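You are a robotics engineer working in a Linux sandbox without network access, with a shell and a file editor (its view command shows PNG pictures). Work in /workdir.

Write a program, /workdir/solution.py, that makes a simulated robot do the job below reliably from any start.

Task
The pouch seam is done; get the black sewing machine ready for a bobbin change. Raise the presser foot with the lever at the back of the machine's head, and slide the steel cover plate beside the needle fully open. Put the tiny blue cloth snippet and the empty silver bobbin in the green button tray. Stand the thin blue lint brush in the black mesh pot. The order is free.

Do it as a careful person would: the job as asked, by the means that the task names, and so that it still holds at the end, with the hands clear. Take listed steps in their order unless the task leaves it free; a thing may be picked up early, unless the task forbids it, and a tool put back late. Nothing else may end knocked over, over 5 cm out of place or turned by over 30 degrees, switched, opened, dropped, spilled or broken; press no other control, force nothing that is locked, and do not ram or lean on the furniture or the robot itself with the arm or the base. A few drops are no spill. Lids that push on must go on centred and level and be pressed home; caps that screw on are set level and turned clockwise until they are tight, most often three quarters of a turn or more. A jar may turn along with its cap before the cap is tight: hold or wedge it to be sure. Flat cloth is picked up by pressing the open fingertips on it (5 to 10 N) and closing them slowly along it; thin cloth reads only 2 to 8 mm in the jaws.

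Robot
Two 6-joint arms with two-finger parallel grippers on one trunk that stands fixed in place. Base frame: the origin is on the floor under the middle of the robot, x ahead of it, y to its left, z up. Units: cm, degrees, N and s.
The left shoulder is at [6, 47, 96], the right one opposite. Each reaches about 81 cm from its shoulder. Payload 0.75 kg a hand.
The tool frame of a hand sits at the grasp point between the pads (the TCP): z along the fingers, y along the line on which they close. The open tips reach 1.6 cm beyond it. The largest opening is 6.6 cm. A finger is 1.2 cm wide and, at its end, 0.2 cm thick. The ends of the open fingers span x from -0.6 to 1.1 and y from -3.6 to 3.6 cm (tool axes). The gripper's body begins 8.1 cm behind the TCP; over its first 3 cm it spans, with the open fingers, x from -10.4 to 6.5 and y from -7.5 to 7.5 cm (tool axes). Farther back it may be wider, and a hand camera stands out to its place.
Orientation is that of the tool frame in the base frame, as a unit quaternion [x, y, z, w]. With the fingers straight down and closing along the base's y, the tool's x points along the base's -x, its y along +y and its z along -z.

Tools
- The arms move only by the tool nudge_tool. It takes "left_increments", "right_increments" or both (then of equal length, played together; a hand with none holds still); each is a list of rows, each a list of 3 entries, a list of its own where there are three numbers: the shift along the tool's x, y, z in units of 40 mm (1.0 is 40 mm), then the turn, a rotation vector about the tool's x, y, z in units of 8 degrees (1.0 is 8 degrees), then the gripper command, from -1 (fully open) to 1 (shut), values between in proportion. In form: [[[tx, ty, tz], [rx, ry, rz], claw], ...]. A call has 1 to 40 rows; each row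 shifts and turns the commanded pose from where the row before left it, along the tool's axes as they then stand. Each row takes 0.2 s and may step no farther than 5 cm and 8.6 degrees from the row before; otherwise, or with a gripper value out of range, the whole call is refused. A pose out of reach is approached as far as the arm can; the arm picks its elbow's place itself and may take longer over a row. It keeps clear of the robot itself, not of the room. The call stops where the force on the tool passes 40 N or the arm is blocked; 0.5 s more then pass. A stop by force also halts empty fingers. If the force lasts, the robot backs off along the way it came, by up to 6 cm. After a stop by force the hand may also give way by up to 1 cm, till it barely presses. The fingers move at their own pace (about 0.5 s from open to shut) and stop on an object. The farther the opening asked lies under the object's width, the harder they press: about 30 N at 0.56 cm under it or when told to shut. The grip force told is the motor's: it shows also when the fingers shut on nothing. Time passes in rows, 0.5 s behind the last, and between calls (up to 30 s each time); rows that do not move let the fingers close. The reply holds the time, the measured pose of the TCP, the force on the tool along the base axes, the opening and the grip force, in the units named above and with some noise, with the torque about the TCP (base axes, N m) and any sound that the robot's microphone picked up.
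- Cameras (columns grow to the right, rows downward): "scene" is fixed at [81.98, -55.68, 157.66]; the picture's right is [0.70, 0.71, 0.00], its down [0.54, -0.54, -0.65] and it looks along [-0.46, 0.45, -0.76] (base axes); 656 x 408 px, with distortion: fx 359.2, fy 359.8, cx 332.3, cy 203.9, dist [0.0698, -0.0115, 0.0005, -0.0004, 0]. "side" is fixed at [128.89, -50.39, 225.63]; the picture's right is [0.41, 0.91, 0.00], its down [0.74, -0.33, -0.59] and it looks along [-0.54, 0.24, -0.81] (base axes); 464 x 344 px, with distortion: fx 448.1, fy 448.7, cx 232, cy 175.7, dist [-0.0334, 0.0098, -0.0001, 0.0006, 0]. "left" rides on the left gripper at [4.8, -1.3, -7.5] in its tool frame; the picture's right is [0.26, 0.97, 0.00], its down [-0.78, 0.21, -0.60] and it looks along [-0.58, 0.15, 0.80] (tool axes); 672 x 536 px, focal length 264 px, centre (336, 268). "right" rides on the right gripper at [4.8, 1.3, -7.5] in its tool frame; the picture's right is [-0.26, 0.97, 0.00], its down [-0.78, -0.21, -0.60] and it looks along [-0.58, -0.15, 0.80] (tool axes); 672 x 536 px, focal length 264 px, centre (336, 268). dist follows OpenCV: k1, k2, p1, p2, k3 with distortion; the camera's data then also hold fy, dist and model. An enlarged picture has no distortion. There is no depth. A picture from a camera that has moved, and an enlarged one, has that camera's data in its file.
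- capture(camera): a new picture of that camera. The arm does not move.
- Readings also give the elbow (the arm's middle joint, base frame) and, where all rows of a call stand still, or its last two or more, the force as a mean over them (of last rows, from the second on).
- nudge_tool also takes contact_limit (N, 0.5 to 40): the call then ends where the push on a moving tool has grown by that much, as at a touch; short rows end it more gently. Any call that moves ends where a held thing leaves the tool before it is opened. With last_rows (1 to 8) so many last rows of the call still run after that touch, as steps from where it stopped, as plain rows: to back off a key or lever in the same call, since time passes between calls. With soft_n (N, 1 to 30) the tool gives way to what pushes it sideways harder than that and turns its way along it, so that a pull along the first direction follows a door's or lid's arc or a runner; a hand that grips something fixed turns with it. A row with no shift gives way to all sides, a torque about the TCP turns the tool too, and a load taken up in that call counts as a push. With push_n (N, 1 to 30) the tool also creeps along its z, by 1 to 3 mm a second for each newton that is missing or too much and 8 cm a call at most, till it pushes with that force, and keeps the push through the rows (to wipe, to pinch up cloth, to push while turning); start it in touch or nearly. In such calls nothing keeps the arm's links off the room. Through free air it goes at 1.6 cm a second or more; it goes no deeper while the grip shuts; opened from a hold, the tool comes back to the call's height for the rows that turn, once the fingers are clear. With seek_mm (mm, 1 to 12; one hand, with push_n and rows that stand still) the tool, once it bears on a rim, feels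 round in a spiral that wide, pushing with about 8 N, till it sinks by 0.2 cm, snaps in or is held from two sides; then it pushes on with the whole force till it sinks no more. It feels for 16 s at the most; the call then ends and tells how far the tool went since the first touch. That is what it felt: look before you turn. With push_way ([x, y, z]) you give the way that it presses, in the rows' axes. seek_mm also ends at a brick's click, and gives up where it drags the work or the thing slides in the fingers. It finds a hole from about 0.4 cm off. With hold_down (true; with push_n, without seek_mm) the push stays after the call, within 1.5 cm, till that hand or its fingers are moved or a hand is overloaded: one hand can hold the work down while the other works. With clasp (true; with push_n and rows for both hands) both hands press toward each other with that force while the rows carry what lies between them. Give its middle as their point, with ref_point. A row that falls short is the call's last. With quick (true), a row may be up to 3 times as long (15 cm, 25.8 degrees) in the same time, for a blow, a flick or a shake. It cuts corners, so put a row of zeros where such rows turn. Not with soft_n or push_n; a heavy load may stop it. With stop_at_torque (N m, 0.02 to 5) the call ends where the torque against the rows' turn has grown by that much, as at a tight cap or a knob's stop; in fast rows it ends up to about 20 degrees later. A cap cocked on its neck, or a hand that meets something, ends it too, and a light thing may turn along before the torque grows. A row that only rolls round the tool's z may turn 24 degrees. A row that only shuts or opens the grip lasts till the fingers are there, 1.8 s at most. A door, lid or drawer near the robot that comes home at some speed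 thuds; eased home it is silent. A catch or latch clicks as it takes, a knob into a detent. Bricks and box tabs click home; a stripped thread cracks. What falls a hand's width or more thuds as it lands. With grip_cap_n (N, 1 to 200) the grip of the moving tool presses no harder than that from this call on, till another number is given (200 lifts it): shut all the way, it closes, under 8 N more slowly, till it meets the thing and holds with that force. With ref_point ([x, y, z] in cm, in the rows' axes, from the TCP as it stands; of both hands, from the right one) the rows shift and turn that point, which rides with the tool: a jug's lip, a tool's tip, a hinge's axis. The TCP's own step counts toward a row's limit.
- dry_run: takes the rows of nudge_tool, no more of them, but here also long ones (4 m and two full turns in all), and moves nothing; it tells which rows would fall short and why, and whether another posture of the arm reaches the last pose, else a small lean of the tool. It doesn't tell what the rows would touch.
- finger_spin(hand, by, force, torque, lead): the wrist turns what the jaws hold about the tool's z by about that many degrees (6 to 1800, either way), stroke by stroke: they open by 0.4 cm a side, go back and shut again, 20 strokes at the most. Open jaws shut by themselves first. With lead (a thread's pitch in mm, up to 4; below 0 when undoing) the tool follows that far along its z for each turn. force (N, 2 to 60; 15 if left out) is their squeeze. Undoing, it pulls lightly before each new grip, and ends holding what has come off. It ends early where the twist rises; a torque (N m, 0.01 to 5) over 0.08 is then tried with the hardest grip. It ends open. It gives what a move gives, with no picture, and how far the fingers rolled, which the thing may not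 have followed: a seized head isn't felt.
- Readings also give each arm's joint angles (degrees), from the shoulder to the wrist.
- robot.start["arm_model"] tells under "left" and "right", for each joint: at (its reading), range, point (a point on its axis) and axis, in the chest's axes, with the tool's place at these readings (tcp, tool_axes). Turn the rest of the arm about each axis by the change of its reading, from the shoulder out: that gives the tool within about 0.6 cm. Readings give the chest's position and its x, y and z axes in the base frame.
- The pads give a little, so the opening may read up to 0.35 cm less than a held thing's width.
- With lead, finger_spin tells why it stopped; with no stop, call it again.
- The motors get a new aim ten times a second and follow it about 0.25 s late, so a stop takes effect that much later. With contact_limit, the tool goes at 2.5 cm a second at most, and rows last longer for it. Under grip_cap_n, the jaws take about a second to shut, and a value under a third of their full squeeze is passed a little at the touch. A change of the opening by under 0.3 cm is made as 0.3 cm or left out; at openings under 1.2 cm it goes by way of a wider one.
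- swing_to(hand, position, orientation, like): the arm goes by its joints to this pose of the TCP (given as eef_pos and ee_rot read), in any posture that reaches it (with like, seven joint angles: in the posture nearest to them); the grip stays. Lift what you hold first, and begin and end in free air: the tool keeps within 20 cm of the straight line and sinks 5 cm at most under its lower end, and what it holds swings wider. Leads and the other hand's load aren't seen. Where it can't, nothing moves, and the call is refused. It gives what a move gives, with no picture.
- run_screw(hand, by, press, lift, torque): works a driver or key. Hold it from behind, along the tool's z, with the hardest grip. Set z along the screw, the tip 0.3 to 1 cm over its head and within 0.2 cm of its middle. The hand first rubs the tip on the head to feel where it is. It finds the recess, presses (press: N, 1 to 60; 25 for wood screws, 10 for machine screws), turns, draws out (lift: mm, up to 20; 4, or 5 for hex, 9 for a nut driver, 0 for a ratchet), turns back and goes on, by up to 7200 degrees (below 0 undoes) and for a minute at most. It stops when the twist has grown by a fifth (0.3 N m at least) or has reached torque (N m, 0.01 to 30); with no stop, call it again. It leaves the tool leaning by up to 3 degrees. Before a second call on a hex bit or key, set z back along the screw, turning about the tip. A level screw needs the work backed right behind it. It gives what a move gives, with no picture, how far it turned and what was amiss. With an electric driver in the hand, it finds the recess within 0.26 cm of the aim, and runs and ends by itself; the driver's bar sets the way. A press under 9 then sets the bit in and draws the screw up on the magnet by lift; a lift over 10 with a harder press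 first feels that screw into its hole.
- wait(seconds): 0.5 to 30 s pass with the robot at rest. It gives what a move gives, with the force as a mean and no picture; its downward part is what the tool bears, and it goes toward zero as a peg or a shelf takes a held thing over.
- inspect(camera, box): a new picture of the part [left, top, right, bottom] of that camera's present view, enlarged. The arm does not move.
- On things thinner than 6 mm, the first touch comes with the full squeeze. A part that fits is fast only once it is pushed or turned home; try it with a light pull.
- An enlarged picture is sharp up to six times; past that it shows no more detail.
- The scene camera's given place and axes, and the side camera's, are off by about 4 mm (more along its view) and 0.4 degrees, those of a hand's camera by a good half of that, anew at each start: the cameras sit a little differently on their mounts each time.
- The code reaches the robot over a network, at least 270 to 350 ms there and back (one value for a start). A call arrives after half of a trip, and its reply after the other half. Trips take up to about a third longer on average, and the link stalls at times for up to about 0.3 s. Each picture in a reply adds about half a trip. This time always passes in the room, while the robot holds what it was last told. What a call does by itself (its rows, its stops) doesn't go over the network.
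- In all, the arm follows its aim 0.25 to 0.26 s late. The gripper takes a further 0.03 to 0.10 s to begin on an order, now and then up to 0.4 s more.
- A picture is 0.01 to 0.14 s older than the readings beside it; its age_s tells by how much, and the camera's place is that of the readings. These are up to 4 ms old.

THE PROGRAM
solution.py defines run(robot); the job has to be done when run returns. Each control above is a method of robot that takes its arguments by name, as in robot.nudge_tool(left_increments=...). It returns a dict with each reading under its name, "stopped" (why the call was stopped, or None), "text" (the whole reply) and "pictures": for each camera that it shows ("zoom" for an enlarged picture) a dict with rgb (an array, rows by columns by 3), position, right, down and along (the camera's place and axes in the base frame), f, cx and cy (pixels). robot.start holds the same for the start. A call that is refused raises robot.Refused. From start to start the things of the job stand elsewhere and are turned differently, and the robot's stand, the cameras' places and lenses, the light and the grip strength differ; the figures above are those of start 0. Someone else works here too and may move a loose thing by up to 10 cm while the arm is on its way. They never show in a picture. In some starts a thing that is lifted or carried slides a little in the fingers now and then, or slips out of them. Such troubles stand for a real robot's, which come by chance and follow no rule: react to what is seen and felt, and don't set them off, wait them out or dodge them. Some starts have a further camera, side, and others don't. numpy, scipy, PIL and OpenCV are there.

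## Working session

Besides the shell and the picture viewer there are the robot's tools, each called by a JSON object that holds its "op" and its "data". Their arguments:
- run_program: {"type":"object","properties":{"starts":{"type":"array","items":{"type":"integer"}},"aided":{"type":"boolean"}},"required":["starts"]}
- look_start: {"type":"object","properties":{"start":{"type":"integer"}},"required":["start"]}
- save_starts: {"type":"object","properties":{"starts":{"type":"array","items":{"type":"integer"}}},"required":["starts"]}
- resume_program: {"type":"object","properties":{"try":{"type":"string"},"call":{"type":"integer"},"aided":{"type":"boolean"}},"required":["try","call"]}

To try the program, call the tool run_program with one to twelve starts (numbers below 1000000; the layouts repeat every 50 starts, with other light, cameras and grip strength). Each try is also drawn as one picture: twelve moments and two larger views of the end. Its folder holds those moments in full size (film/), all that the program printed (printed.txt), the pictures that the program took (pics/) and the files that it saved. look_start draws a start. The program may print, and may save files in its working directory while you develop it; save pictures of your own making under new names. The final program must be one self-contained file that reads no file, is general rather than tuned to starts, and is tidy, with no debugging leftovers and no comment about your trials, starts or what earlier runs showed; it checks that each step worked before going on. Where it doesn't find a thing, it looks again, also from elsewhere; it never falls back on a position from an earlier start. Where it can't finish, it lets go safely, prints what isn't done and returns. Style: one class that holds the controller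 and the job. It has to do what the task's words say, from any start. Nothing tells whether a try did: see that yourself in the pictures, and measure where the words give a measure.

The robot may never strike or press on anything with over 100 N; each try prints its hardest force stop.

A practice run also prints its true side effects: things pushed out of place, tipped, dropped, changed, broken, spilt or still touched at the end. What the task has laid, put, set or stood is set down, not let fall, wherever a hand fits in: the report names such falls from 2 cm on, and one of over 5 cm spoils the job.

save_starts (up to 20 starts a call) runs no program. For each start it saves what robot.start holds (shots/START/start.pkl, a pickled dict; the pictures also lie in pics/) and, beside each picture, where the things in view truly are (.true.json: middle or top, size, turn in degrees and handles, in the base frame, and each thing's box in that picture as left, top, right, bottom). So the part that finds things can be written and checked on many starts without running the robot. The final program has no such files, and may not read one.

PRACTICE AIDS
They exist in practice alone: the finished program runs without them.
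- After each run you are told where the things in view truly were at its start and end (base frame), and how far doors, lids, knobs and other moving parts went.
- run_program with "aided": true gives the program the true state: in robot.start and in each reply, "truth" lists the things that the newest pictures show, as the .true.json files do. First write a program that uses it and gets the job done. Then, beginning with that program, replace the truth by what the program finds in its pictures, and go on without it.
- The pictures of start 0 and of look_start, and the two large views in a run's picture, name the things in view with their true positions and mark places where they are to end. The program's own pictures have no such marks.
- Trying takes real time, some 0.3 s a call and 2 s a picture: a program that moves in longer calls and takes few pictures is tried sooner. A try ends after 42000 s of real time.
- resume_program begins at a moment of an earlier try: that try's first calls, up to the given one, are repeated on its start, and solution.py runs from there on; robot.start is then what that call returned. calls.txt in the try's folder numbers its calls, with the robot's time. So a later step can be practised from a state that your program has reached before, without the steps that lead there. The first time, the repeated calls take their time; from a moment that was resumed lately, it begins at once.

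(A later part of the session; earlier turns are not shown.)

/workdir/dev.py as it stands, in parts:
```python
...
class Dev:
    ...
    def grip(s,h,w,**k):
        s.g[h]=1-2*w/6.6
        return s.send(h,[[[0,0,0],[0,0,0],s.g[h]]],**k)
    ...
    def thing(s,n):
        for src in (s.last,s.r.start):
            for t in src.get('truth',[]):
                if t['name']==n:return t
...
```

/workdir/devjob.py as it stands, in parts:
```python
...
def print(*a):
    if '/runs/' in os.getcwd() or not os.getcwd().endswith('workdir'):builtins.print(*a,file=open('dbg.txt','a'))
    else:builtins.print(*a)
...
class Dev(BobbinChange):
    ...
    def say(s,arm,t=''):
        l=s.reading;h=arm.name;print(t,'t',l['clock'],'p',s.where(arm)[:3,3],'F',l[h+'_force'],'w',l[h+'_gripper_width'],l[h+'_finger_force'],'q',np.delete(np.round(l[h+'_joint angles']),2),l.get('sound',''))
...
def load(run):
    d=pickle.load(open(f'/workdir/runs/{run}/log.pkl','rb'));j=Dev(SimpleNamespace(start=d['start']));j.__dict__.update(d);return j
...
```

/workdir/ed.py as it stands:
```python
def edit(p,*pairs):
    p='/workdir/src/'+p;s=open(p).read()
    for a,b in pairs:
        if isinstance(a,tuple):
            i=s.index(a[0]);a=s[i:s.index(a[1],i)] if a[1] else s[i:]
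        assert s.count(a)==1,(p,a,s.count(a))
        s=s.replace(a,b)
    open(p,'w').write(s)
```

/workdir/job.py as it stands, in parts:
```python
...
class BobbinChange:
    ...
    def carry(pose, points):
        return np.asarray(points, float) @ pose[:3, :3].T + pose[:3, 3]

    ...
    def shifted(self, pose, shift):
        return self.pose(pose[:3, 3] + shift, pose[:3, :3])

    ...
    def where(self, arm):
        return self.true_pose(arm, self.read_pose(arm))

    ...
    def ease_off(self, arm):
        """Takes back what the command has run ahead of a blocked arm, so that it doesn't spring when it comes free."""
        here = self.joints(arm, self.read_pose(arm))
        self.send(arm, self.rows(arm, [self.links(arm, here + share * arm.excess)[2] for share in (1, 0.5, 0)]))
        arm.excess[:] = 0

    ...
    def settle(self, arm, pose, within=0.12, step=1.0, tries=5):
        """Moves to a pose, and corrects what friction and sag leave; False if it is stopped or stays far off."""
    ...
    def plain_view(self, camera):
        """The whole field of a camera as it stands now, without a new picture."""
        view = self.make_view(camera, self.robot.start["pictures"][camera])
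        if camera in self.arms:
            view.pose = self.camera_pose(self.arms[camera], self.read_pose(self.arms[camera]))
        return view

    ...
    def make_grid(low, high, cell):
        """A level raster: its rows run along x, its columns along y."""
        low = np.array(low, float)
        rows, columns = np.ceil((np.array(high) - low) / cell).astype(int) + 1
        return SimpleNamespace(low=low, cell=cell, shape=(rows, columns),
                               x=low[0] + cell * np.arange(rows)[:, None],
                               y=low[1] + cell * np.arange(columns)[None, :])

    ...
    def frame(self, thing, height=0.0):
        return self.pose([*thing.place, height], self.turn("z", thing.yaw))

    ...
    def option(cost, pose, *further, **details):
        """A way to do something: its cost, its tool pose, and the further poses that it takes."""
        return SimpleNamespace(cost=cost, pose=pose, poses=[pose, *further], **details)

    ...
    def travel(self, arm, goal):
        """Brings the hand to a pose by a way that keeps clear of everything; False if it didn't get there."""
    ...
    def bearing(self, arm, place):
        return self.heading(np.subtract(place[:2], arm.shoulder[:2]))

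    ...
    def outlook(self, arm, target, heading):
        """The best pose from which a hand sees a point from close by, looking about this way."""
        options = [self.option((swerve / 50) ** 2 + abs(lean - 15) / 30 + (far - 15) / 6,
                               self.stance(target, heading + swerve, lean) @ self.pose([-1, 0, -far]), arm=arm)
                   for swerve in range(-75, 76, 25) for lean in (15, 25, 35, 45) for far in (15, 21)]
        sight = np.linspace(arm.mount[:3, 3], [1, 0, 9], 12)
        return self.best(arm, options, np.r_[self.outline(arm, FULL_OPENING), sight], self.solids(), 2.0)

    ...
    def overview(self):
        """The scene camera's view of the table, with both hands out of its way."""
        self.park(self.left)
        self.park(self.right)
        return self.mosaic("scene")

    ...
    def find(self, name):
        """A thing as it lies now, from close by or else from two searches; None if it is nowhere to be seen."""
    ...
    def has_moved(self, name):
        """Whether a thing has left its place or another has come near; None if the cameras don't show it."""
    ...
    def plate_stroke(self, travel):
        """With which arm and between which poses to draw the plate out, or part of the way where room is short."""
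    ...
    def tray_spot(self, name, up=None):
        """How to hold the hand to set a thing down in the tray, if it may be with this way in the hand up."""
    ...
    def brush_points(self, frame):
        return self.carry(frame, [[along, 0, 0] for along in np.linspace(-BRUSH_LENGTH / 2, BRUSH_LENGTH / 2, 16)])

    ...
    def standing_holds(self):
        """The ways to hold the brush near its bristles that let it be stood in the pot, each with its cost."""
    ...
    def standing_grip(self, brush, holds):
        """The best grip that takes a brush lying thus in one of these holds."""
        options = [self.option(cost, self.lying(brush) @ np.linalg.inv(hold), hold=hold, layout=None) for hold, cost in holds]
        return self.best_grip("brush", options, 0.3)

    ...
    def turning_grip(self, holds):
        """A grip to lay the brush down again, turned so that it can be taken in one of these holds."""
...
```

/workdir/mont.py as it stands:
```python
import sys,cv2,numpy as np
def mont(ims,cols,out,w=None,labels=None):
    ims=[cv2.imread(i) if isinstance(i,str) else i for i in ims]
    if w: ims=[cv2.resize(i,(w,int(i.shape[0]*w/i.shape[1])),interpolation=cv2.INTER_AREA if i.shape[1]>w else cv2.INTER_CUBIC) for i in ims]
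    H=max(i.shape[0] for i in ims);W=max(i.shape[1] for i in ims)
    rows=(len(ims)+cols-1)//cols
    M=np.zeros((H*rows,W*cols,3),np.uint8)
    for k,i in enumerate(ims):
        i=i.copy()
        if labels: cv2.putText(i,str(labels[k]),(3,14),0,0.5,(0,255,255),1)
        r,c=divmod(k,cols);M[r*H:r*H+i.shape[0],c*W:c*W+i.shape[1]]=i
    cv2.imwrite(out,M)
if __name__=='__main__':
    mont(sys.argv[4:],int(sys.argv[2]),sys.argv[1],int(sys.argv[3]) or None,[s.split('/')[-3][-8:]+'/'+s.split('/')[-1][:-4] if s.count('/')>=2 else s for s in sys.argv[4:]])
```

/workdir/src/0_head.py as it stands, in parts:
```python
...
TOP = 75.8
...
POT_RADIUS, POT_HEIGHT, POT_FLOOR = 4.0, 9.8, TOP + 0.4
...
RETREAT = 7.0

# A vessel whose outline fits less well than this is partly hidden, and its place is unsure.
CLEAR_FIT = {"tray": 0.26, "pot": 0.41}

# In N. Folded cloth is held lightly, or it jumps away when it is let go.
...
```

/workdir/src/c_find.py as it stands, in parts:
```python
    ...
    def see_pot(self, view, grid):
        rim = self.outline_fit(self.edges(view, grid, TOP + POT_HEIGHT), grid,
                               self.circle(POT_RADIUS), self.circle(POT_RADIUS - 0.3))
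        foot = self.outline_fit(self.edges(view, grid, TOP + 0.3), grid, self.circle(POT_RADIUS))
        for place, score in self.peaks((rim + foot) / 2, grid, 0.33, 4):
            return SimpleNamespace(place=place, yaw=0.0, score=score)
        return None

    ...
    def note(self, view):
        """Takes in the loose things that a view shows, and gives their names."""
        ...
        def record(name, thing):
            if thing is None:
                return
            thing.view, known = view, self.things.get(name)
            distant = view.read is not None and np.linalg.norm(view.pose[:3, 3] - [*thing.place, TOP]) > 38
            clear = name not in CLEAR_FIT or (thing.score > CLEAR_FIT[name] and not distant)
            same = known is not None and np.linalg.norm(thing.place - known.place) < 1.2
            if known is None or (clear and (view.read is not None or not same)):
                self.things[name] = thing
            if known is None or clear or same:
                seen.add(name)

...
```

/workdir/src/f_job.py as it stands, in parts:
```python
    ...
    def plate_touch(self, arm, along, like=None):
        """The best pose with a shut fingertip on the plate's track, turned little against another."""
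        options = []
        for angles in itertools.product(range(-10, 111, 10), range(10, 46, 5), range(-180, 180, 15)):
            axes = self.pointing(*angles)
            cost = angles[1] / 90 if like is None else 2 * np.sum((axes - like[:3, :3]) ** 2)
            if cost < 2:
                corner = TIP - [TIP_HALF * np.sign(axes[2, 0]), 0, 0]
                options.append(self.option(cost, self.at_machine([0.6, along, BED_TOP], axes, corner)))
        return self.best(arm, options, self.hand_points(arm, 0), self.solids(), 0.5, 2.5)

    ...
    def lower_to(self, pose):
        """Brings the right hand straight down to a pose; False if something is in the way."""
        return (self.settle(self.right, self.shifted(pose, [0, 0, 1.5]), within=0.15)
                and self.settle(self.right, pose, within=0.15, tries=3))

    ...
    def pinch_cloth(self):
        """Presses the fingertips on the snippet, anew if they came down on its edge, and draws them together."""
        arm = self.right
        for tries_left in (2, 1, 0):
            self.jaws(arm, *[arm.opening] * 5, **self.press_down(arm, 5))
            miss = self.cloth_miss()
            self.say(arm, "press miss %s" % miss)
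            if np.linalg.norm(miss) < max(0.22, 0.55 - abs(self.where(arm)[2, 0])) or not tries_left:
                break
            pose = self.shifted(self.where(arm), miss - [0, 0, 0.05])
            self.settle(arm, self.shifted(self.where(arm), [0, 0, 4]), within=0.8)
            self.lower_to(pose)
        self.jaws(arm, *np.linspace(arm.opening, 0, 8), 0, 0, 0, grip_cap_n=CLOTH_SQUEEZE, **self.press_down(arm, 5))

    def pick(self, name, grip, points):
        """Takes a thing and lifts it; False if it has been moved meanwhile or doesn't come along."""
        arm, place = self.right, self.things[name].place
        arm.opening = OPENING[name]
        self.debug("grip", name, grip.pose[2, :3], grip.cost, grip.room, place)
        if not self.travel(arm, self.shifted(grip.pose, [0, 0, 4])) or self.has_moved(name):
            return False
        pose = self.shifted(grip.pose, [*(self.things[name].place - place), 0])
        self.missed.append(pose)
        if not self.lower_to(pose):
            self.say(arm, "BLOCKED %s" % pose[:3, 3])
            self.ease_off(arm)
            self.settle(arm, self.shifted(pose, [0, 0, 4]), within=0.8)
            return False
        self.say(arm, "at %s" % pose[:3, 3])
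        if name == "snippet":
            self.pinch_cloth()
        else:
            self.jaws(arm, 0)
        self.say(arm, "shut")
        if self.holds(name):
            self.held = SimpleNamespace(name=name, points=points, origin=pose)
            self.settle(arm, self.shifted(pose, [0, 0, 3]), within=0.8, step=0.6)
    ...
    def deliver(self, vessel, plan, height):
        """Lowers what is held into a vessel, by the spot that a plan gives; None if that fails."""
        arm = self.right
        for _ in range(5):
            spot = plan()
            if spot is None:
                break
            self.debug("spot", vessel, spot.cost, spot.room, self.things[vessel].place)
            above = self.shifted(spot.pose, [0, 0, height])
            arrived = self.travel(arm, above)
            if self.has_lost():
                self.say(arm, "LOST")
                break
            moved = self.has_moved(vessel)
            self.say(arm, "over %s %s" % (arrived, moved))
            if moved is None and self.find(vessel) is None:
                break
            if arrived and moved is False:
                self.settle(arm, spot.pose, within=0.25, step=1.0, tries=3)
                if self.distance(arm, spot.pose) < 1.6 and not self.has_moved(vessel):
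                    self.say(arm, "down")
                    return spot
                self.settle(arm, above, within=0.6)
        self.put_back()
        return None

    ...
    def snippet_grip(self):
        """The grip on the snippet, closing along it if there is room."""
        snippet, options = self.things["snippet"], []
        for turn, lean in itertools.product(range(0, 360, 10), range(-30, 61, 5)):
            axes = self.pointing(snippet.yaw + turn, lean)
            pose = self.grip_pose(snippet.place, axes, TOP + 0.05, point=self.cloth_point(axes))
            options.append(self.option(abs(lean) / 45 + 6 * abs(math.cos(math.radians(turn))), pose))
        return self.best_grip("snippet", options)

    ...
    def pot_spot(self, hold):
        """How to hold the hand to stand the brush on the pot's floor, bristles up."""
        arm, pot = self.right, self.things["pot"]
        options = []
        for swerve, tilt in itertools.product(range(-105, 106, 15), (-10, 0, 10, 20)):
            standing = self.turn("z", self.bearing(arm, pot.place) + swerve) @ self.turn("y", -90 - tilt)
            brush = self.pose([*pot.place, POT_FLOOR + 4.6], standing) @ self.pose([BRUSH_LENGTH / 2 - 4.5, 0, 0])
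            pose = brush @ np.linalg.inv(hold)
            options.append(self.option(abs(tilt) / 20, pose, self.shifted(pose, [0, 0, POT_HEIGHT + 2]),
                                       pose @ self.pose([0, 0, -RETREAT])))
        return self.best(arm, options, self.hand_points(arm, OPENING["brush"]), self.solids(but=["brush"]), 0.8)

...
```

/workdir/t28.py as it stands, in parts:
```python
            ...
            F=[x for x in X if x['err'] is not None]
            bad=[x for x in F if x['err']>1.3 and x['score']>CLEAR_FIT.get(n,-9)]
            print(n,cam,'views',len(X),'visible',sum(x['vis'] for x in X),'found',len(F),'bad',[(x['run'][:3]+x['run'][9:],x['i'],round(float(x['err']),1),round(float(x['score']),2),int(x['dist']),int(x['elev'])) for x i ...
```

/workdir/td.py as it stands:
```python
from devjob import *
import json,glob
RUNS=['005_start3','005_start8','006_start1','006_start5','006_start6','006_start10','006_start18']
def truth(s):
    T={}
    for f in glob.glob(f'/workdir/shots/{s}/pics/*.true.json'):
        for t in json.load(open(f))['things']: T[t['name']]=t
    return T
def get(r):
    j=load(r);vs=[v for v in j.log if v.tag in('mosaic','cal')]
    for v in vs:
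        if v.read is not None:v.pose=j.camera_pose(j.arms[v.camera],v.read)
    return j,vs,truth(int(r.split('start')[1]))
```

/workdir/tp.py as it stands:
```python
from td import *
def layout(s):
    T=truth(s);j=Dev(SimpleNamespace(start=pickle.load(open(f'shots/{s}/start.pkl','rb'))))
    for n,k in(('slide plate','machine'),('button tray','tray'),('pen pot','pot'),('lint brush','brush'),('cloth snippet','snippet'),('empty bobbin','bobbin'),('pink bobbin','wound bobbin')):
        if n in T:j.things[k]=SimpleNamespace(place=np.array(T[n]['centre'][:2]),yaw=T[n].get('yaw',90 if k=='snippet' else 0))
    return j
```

View /workdir/v/a.png

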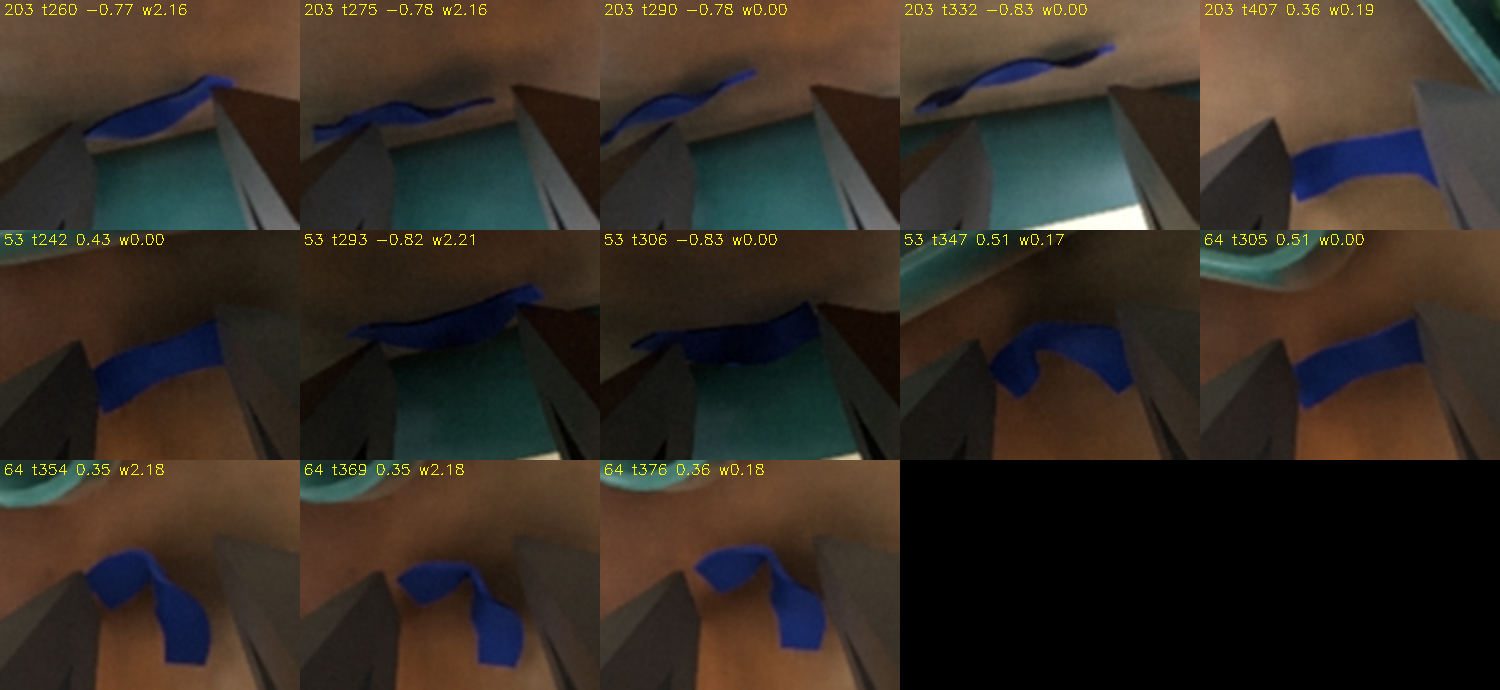

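```bash
cd /workdir && cat > /tmp/e4.py <<'E'
import sys;sys.path.insert(0,'/workdir')
from ed import edit
edit('0_head.py',
('''# A vessel whose outline fits less well than this is partly hidden, and its place is unsure.
CLEAR_FIT = {"tray": 0.26, "pot": 0.41}
''','''# A tray whose outline fits less well than this is partly hidden, and its place is unsure.
CLEAR_FIT = 0.26
'''))
edit('c_find.py',
('''            clear = name not in CLEAR_FIT or (thing.score > CLEAR_FIT[name] and not distant)
''','''            clear = name != "tray" or (thing.score > CLEAR_FIT and not distant)
'''))
edit('f_job.py',
(('''        if not self.travel(arm, self.shifted(grip.pose, [0, 0, 4])) or self.has_moved(name):''','''        self.say(arm, "at %s"'''),
'''        for height in (POT_HEIGHT + 2, 4):
            arrived = self.travel(arm, self.shifted(grip.pose, [0, 0, height]))
            if self.has_moved(name):
                self.say(arm, "MOVED %s" % height)
                return False
        pose = self.shifted(grip.pose, [*(self.things[name].place - place), 0])
        self.missed.append(pose)
        if not (arrived and self.lower_to(pose)):
            self.say(arm, "BLOCKED %s" % pose[:3, 3])
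            self.ease_off(arm)
            self.settle(arm, self.shifted(self.where(arm), [0, 0, 6]), within=0.8)
            self.note(self.overview())
            return False
'''),
('''            options.append(self.option(abs(lean) / 45 + 6 * abs(math.cos(math.radians(turn))), pose))
''','''            askew = abs(math.cos(math.radians(turn)))
            options.append(self.option(abs(lean) / 45 + max(0, abs(lean) - 25) / 8 + 6 * askew, pose))
'''),
('''        arm = self.right
        for _ in range(5):
            spot = plan()
''','''        arm, checked = self.right, False
        for _ in range(5):
            spot = plan()
'''),
('''            if moved is None and self.find(vessel) is None:
                break
            if arrived and moved is False:
''','''            if moved is None and not checked:
                checked = self.find(vessel) is not None
                if not checked:
                    break
            elif arrived and not moved:
'''),
('''        options = []
        for swerve, tilt in itertools.product(range(-105, 106, 15), (-10, 0, 10, 20)):
''','''        options, sight = [], np.linspace([*pot.place, TOP + POT_HEIGHT / 2], self.plain_view("scene").pose[:3, 3], 60)
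        for swerve, tilt in itertools.product(range(-105, 106, 15), (-10, 0, 10, 20)):
'''),
('''            options.append(self.option(abs(tilt) / 20, pose, self.shifted(pose, [0, 0, POT_HEIGHT + 2]),
                                       pose @ self.pose([0, 0, -RETREAT])))
''','''            above = self.shifted(pose, [0, 0, POT_HEIGHT + 2])
            hiding = max(0, 11 - np.linalg.norm(sight - self.carry(above, [0, 0, -12]), axis=1).min())
            options.append(self.option(abs(tilt) / 20 + hiding / 4, pose, above, pose @ self.pose([0, 0, -RETREAT])))
'''),
('''        """How to hold the hand to stand the brush on the pot's floor, bristles up."""
''','''        """How to hold the hand to stand the brush on the pot's floor, bristles up, if it may be with the pot in sight."""
'''))
E
python /tmp/e4.py && sh build.sh && sed -i "s/CLEAR_FIT.get(n,-9)/(CLEAR_FIT if n=='tray' else -9)/" t28.py && cat > t34.py <<'E'
"""distance of hand from sight line vs pot score"""
from td import *
import os
out=[]
for r in sorted(os.listdir('runs')):
    if r[:3] not in sys.argv[1:]:continue
    j=load(r)
    for i,v in enumerate(j.log):
        if v.held=='brush' and v.camera=='scene' and v.reading['right_eef_pos'][2]>95:
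            j.reading=v.reading;P=j.where(j.right);T=j.things['pot'].place
            sight=np.linspace([*T,TOP+4.9],v.pose[:3,3],60)
            g=j.make_grid(T-6,T+6,.1);p=j.see_pot(v,j.make_grid(T-12,T+12,.1))
            out.append((round(float(np.linalg.norm(sight-j.carry(P,[0,0,-12]),axis=1).min()),1),p and round(float(p.score),2)));break
print(sorted(out,key=lambda x:x[0]))
E
python t34.py 020 026 031
```

```text
[(3.1, None), (11.3, 0.52), (11.7, 0.61), (13.3, 0.53), (13.5, 0.56), (15.2, 0.56), (15.6, 0.44), (16.0, 0.62), (16.4, 0.58), (16.5, 0.67), (16.6, 0.54), (16.9, 0.53), (17.1, 0.55), (17.2, 0.62), (17.2, 0.63), (17.6, 0.61), (18.2, 0.52), (19.3, 0.49), (19.5, 0.67), (19.8, 0.68), (20.5, 0.54), (20.5, 0.6), (20.9, 0.56), (21.0, 0.6), (21.0, 0.64), (21.6, 0.54), (23.4, 0.62), (23.8, 0.62), (24.8, 0.57), (26.4, 0.51)]
```

```bash
cd /workdir; for f in t1[5-9].py t2[0-4].py tp.py tf.py; do echo "$f: $(head -1 $f | cut -c1-100)"; done; ls shots; python - <<'E'
from td import *
for s in range(20):
    try:T=truth(s)
    except Exception as e:continue
    if not T:continue
    g=lambda n:np.array(T[n]['centre'][:2]) if n in T else np.array([np.nan]*2)
    m=g('slide plate')
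    print(s,m,'tray',g('button tray'),'bob',g('empty bobbin'),'brush',g('lint brush'),'pot',g('pen pot'),'pink',g('pink bobbin'),'d',round(np.linalg.norm(g('pen pot')-g('empty bobbin')),1),'reach',round(np.linalg.norm(g('empty bobbin')-[6,-47]),1))
E
```

```text
t15.py: from tp import *
t16.py: from tp import *
t17.py: from td import *
t18.py: """snippet grips: widths/forces timeline"""
t19.py: from td import *
t20.py: from td import *
t21.py: from td import *
t22.py: from td import *
t23.py: from td import *
t24.py: from td import *
tp.py: from td import *
tf.py: from devjob import *
0
1
10
100
101
102
103
104
105
106
107
108
109
11
111
112
113
114
115
116
117
119
12
13
14
15
150
151
152
153
154
155
156
157
158
159
16
160
161
162
163
164
165
166
167
168
169
17
18
19
2
200
201
202
203
204
205
206
207
208
209
210
211
212
213
214
215
216
217
218
219
250
251
252
253
254
255
256
257
258
259
260
261
262
263
264
265
266
267
268
269
3
300
4
5
56
6
7
8
9
0 [45.  10.6] tray [ 61.1 -13.5] bob [ 52.5 -23.2] brush [ 41.2 -23.8] pot [ 61.2 -36.8] pink [nan nan] d 16.1 reach 52.2
1 [40.  15.6] tray [53.8 -1.6] bob [40.2 -9.1] brush [ 39.9 -15.8] pot [ 37.3 -31.5] pink [ 27.1 -25. ] d 22.6 reach 51.0
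2 [45.  10.6] tray [ 58.7 -14.3] bob [ 49.9 -22.6] brush [ 39.2 -21.8] pot [ 60.8 -36.4] pink [ 33.2 -30. ] d 17.6 reach 50.2
3 [40.  20.6] tray [44.3  0.8] bob [ 58.3 -16.8] brush [ 39.8 -12.2] pot [ 43.  -23.3] pink [ 28.2 -20. ] d 16.6 reach 60.4
4 [40.  15.6] tray [56.2 -2.2] bob [ 51.1 -20. ] brush [43.8 -4.5] pot [ 51.7 -31.7] pink [nan nan] d 11.7 reach 52.6
5 [40.  15.6] tray [ 55.2 -17.2] bob [ 46.1 -27.4] brush [ 34.4 -11.3] pot [ 55.2 -30.2] pink [ 34.  -34.5] d 9.5 reach 44.6
6 [40.  15.6] tray [53.9 -0.5] bob [ 53.3 -20.1] brush [55.3 -9.8] pot [ 55.1 -31.6] pink [nan nan] d 11.6 reach 54.4
7 [40.  15.6] tray [51.2  2. ] bob [ 48.  -20.8] brush [ 53.2 -12.6] pot [ 51.2 -32.2] pink [ 34.  -29.4] d 11.8 reach 49.5
8 [45.  10.6] tray [59.7 -8.9] bob [ 56.1 -19.2] brush [ 58.9 -24.3] pot [ 54.5 -34.1] pink [nan nan] d 15.0 reach 57.3
9 [45.  10.6] tray [ 60. -11.] bob [ 51.  -11.5] brush [ 39.5 -22.9] pot [ 55.8 -32. ] pink [ 31.9 -30. ] d 21.1 reach 57.3
10 [40.  20.6] tray [49.4  6.8] bob [51.2 -4.1] brush [ 36.3 -16.6] pot [ 48.2 -27.8] pink [nan nan] d 23.9 reach 62.3
11 [40.  15.6] tray [51.3  2.4] bob [57.1 -8.4] brush [ 36.1 -14.9] pot [ 43.5 -33.2] pink [ 30.8 -25. ] d 28.3 reach 64.0
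12 [45.  15.6] tray [57.9  1.3] bob [53.7 -9.1] brush [ 39.4 -20.7] pot [ 60.8 -29.1] pink [nan nan] d 21.2 reach 60.9
13 [40.  15.6] tray [56.   1.9] bob [ 57.4 -15.4] brush [ 37.2 -25.4] pot [ 57.5 -28.6] pink [ 34.  -32.7] d 13.2 reach 60.3
14 [40.  15.6] tray [44.8  1. ] bob [ 58.4 -19.8] brush [ 44.6 -16.5] pot [ 50.4 -27.5] pink [nan nan] d 11.1 reach 59.0
15 [40.  15.6] tray [56.8 -1.1] bob [ 47.3 -10.2] brush [ 28.5 -14.2] pot [ 45.4 -26.9] pink [ 26.4 -25. ] d 16.8 reach 55.3
16 [40.  20.6] tray [50.   7.3] bob [ 56.2 -18.6] brush [48.8 -9.7] pot [ 43.1 -27.2] pink [nan nan] d 15.7 reach 57.7
17 [45.  10.6] tray [52.  -4.6] bob [ 62.8 -23.7] brush [ 42.  -19.4] pot [ 61.5 -33.7] pink [nan nan] d 10.1 reach 61.4
18 [45.  15.6] tray [61.4 -7.9] bob [ 59.2 -16.8] brush [ 37.3 -11.7] pot [ 56.7 -25.7] pink [ 39.  -28.4] d 9.2 reach 61.2
19 [40.  15.6] tray [51.7  1. ] bob [ 59.7 -21. ] brush [ 48.1 -18.6] pot [ 46.2 -32.6] pink [ 34.  -32.6] d 17.8 reach 59.7
```

```bash
cd /workdir && cat tp.py; cat t15.py; echo ----; cat t16.py; cat t8.py
```

```text
from td import *
def layout(s):
    T=truth(s);j=Dev(SimpleNamespace(start=pickle.load(open(f'shots/{s}/start.pkl','rb'))))
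    for n,k in(('slide plate','machine'),('button tray','tray'),('pen pot','pot'),('lint brush','brush'),('cloth snippet','snippet'),('empty bobbin','bobbin'),('pink bobbin','wound bobbin')):
        if n in T:j.things[k]=SimpleNamespace(place=np.array(T[n]['centre'][:2]),yaw=T[n].get('yaw',90 if k=='snippet' else 0))
    return j
from tp import *
R=lambda x:np.round(x,1).tolist()
for s in range(20):
    j=layout(s);T=j.things;T['tray'].view=j.plain_view('scene')
    D=lambda n:round(np.linalg.norm(T[n].place-[6,-47]))
    g=j.bobbin_grip();g2=j.snippet_grip()
    print(s,'bob',D('bobbin'),'pot',R(T['pot'].place-T['bobbin'].place),'tray',R(T['tray'].place-T['bobbin'].place),g and (R(g.cost),R(g.room)),'snip',g2 and (R(g2.cost),R(g2.room)))
----
from tp import *
j=layout(2);T=j.things
for n in('brush','snippet','wound bobbin'):T.pop(n,None)
T['tray'].place=np.array([55,5.]);j.tray_spot=lambda *a:None
import job;job.LONGEST_SPAN=float(sys.argv[1])
for D in(61,63,65):
  for gap in(9.2,10.5,12):
    row=[]
    for a in range(147,214,11):
        b=np.array([6,-47])+D*j.turn('z',28)[:2,0];T['bobbin'].place=b;T['pot'].place=b+gap*j.turn('z',28+a)[:2,0]
        g=j.bobbin_grip();row.append('  ---- ' if g is None else '%4.1f/%2d'%(g.room,np.degrees(np.arccos(-g.pose[2,2]))))
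    print(D,gap,*row)
from tp import *
from mont import mont
ims=[]
def draw(j,label):
    im=np.full((420,420,3),255,np.uint8);m=j.things['machine']
    P=lambda p:(int((p[1]+52)*5),int((p[0]-5)*5))
    F=j.frame(m)
    def poly(F,h,c):cv2.polylines(im,[np.array([P(j.carry(F,[a*h[0],b*h[1],0])) for a,b in((1,1),(1,-1),(-1,-1),(-1,1))])],True,c,1)
    poly(F@j.pose([*LEAF_MIDDLE,0]),LEAF_HALF,(0,120,200));poly(F@j.pose([0,0,0]),(3,3),(0,0,0));poly(F@j.pose([0,6,0]),(3.5,3.8),(0,0,0))
    T=j.things
    poly(j.frame(T['tray']),(5,5),(0,160,0));cv2.circle(im,P(T['pot'].place),20,(0,0,0),2)
    poly(j.frame(T['brush']),(7.5,.6),(255,0,0));cv2.circle(im,P(j.carry(j.frame(T['brush']),[7,0,0])),4,(0,0,0),-1)
    for n,c in(('bobbin',(128,128,128)),('wound bobbin',(255,0,255)),('snippet',(255,0,0))):
        if n in T:cv2.circle(im,P(T[n].place),5,c,-1)
    cv2.circle(im,P([6,-47]),8,(0,0,255),-1);cv2.line(im,P([20,-62]),P([20,62]),(0,0,0),1)
    cv2.putText(im,str(label),(380,20),0,.7,(0,0,0),2)
    return im
if __name__=='__main__':
    mont([draw(layout(s),s) for s in (3,5,6,8,14,18)],3,'v/a.png')
```

```bash
cd /workdir && nproc && cat > t35.py <<'E'
"""Monte Carlo of plans on plausible layouts: t35 n"""
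from tp import *
from multiprocessing import Pool
print=builtins.print
L=[layout(s).things for s in range(20)]
def pts(j,n,t):
    if n=='brush':return j.brush_points(j.frame(t))[:,:2],.7
    if n=='tray':return j.carry(j.frame(t),[[x,y,0] for x in np.linspace(-4.5,4.5,7) for y in np.linspace(-4.5,4.5,7)])[:,:2],.5
    return t.place[None],{'pot':4,'snippet':-1.2}.get(n,1)
def sample(seed):
    r=np.random.default_rng(seed);j=layout(int(r.integers(20)));T=j.things;m=T['machine'].place
    T['wound bobbin']=SimpleNamespace(place=m+[r.uniform(-13,-6),r.uniform(-50,-40)],yaw=0)
    while True:
        for n in('tray','pot','bobbin','brush'):
            k=L[r.integers(20)];T[n]=SimpleNamespace(place=k[n].place+(m-k['machine'].place)*.5+r.normal(size=2)*2,yaw=r.uniform(-180,180) if n!='pot' else 0)
        N=[n for n in T if n!='machine'];P={n:pts(j,n,T[n]) for n in N}
        if all(np.linalg.norm(P[a][0][:,None]-P[b][0][None],axis=2).min()-P[a][1]-P[b][1]>3.6 for a,b in itertools.combinations(N,2)) and \
           all((np.abs(P[n][0]-m-LEAF_MIDDLE)<LEAF_HALF+[4*(n=='tray'),2*(n=='tray')]-P[n][1]+1).all() for n in('tray','pot','bobbin','brush')):break
    T['tray'].view=j.plain_view('scene');return j
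def one(seed):
    j=sample(seed);T=j.things;o={'seed':seed}
    def two(f):
        for k,sp in enumerate((EASY_SPAN,STRETCHED_SPAN)):
            j.longest_span=sp;g=f()
            if g is not None:return g,k
        return None,2
    def put(n,f):
        g,k=two(f);o[n]=(k,g and round(float(getattr(g,'room',9)),2));return g
    put('plate',lambda:j.plate_stroke(0));put('plate2',lambda:j.plate_stroke(3.3))
    for n in('tray','snippet','bobbin','pot','brush'):
        t=np.array([*T[n].place,TOP+(7 if n=='pot' else 1)]);put('look '+n,lambda:j.outlook(j.right,t,j.bearing(j.right,t)))
    put('snippet',j.snippet_grip);put('sspot',lambda:j.tray_spot('snippet'));del T['snippet']
    g=put('bobbin',j.bobbin_grip)
    if g:put('bspot',lambda:j.tray_spot('bobbin',g.pose[2,:3]));del T['bobbin']
    def br():
        h=j.standing_holds();return j.standing_grip(T['brush'],h) or j.turning_grip(h)
    g=put('brush',br);o['turn']=g is not None and g.layout is not None
    return o
if __name__=='__main__':
    with Pool(4) as p:R=p.map(one,range(int(sys.argv[1])),1)
    pickle.dump(R,open('v/mc.pkl','wb'))
    for k in R[0]:
        if k in('seed','turn'):continue
        X=[(r['seed'],*r[k]) for r in R if k in r]
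        print(k,'none',[s for s,a,b in X if a==2],'stretched',[s for s,a,b in X if a==1],'tight',[(s,b) for s,a,b in X if a<2 and b<.3])
    print('turn',sum(r['turn'] for r in R))
E
export OMP_NUM_THREADS=1 OPENBLAS_NUM_THREADS=1; time timeout 570 python t35.py 120
```

```text
2
real	9m30.023s
user	0m0.599s
sys	0m0.132s
```

```bash
cd /workdir && pkill -f t35.py; export OMP_NUM_THREADS=1 OPENBLAS_NUM_THREADS=1; timeout 200 python - <<'E'
import time,sys
sys.argv=['x']
from t35 import *
for s in range(3):
    t=time.time();j=sample(s);t1=time.time();print(s,t1-t,flush=True);print(one(s),time.time()-t1,flush=True)
E
```

```text
0 0.008027076721191406
{'seed': 0, 'plate': (0, 9.0), 'plate2': (0, 9.0), 'look tray': (0, 4.68), 'look snippet': (0, 6.43), 'look bobbin': (0, 2.47), 'look pot': (0, 3.0), 'look brush': (0, 6.03), 'snippet': (0, 4.05), 'sspot': (0, 1.38), 'bobbin': (0, 1.0), 'bspot': (0, 1.29), 'brush': (0, 0.9), 'turn': False} 12.21466064453125
1 0.007340669631958008
{'seed': 1, 'plate': (0, 9.0), 'plate2': (0, 9.0), 'look tray': (0, 4.47), 'look snippet': (0, 6.43), 'look bobbin': (0, 5.62), 'look pot': (0, 2.64), 'look brush': (0, 6.03), 'snippet': (0, 1.54), 'sspot': (0, 1.49), 'bobbin': (0, 1.89), 'bspot': (0, 1.32), 'brush': (0, 3.81), 'turn': False} 10.761032819747925
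2 0.004711627960205078
{'seed': 2, 'plate': (0, 9.0), 'plate2': (0, 9.0), 'look tray': (0, 3.69), 'look snippet': (0, 6.41), 'look bobbin': (0, 5.46), 'look pot': (0, 3.0), 'look brush': (0, 6.05), 'snippet': (0, 2.04), 'sspot': (0, 0.92), 'bobbin': (0, 1.66), 'bspot': (0, 1.05), 'brush': (0, 3.35), 'turn': False} 9.672581672668457
```

```bash
cd /workdir && python - <<'E'
s=open('t35.py').read()
s=s[:s.index("if __name__")]+'''def report():
    R=[eval(l) for l in open('v/mc.txt')];print(len(R))
    for k in R[0]:
        if k in('seed','turn'):continue
        X=[(r['seed'],*r[k]) for r in R if k in r]
        print(k,'none',[s for s,a,b in X if a==2],'stretched',[s for s,a,b in X if a==1],'tight',[(s,b) for s,a,b in X if a<2 and b<.3])
    print('turn',sum(r['turn'] for r in R))
if __name__=='__main__':
    if len(sys.argv)<2:report()
    else:
        for s in range(int(sys.argv[1]),int(sys.argv[2])):print(one(s),file=open('v/mc.txt','a'))
'''
open('t35.py','w').write(s)
E
rm -f v/mc.txt; export OMP_NUM_THREADS=1 OPENBLAS_NUM_THREADS=1; nohup nice python t35.py 0 240 > v/mc.log 2>&1 &
sleep 1
```

```text
(no output)
```

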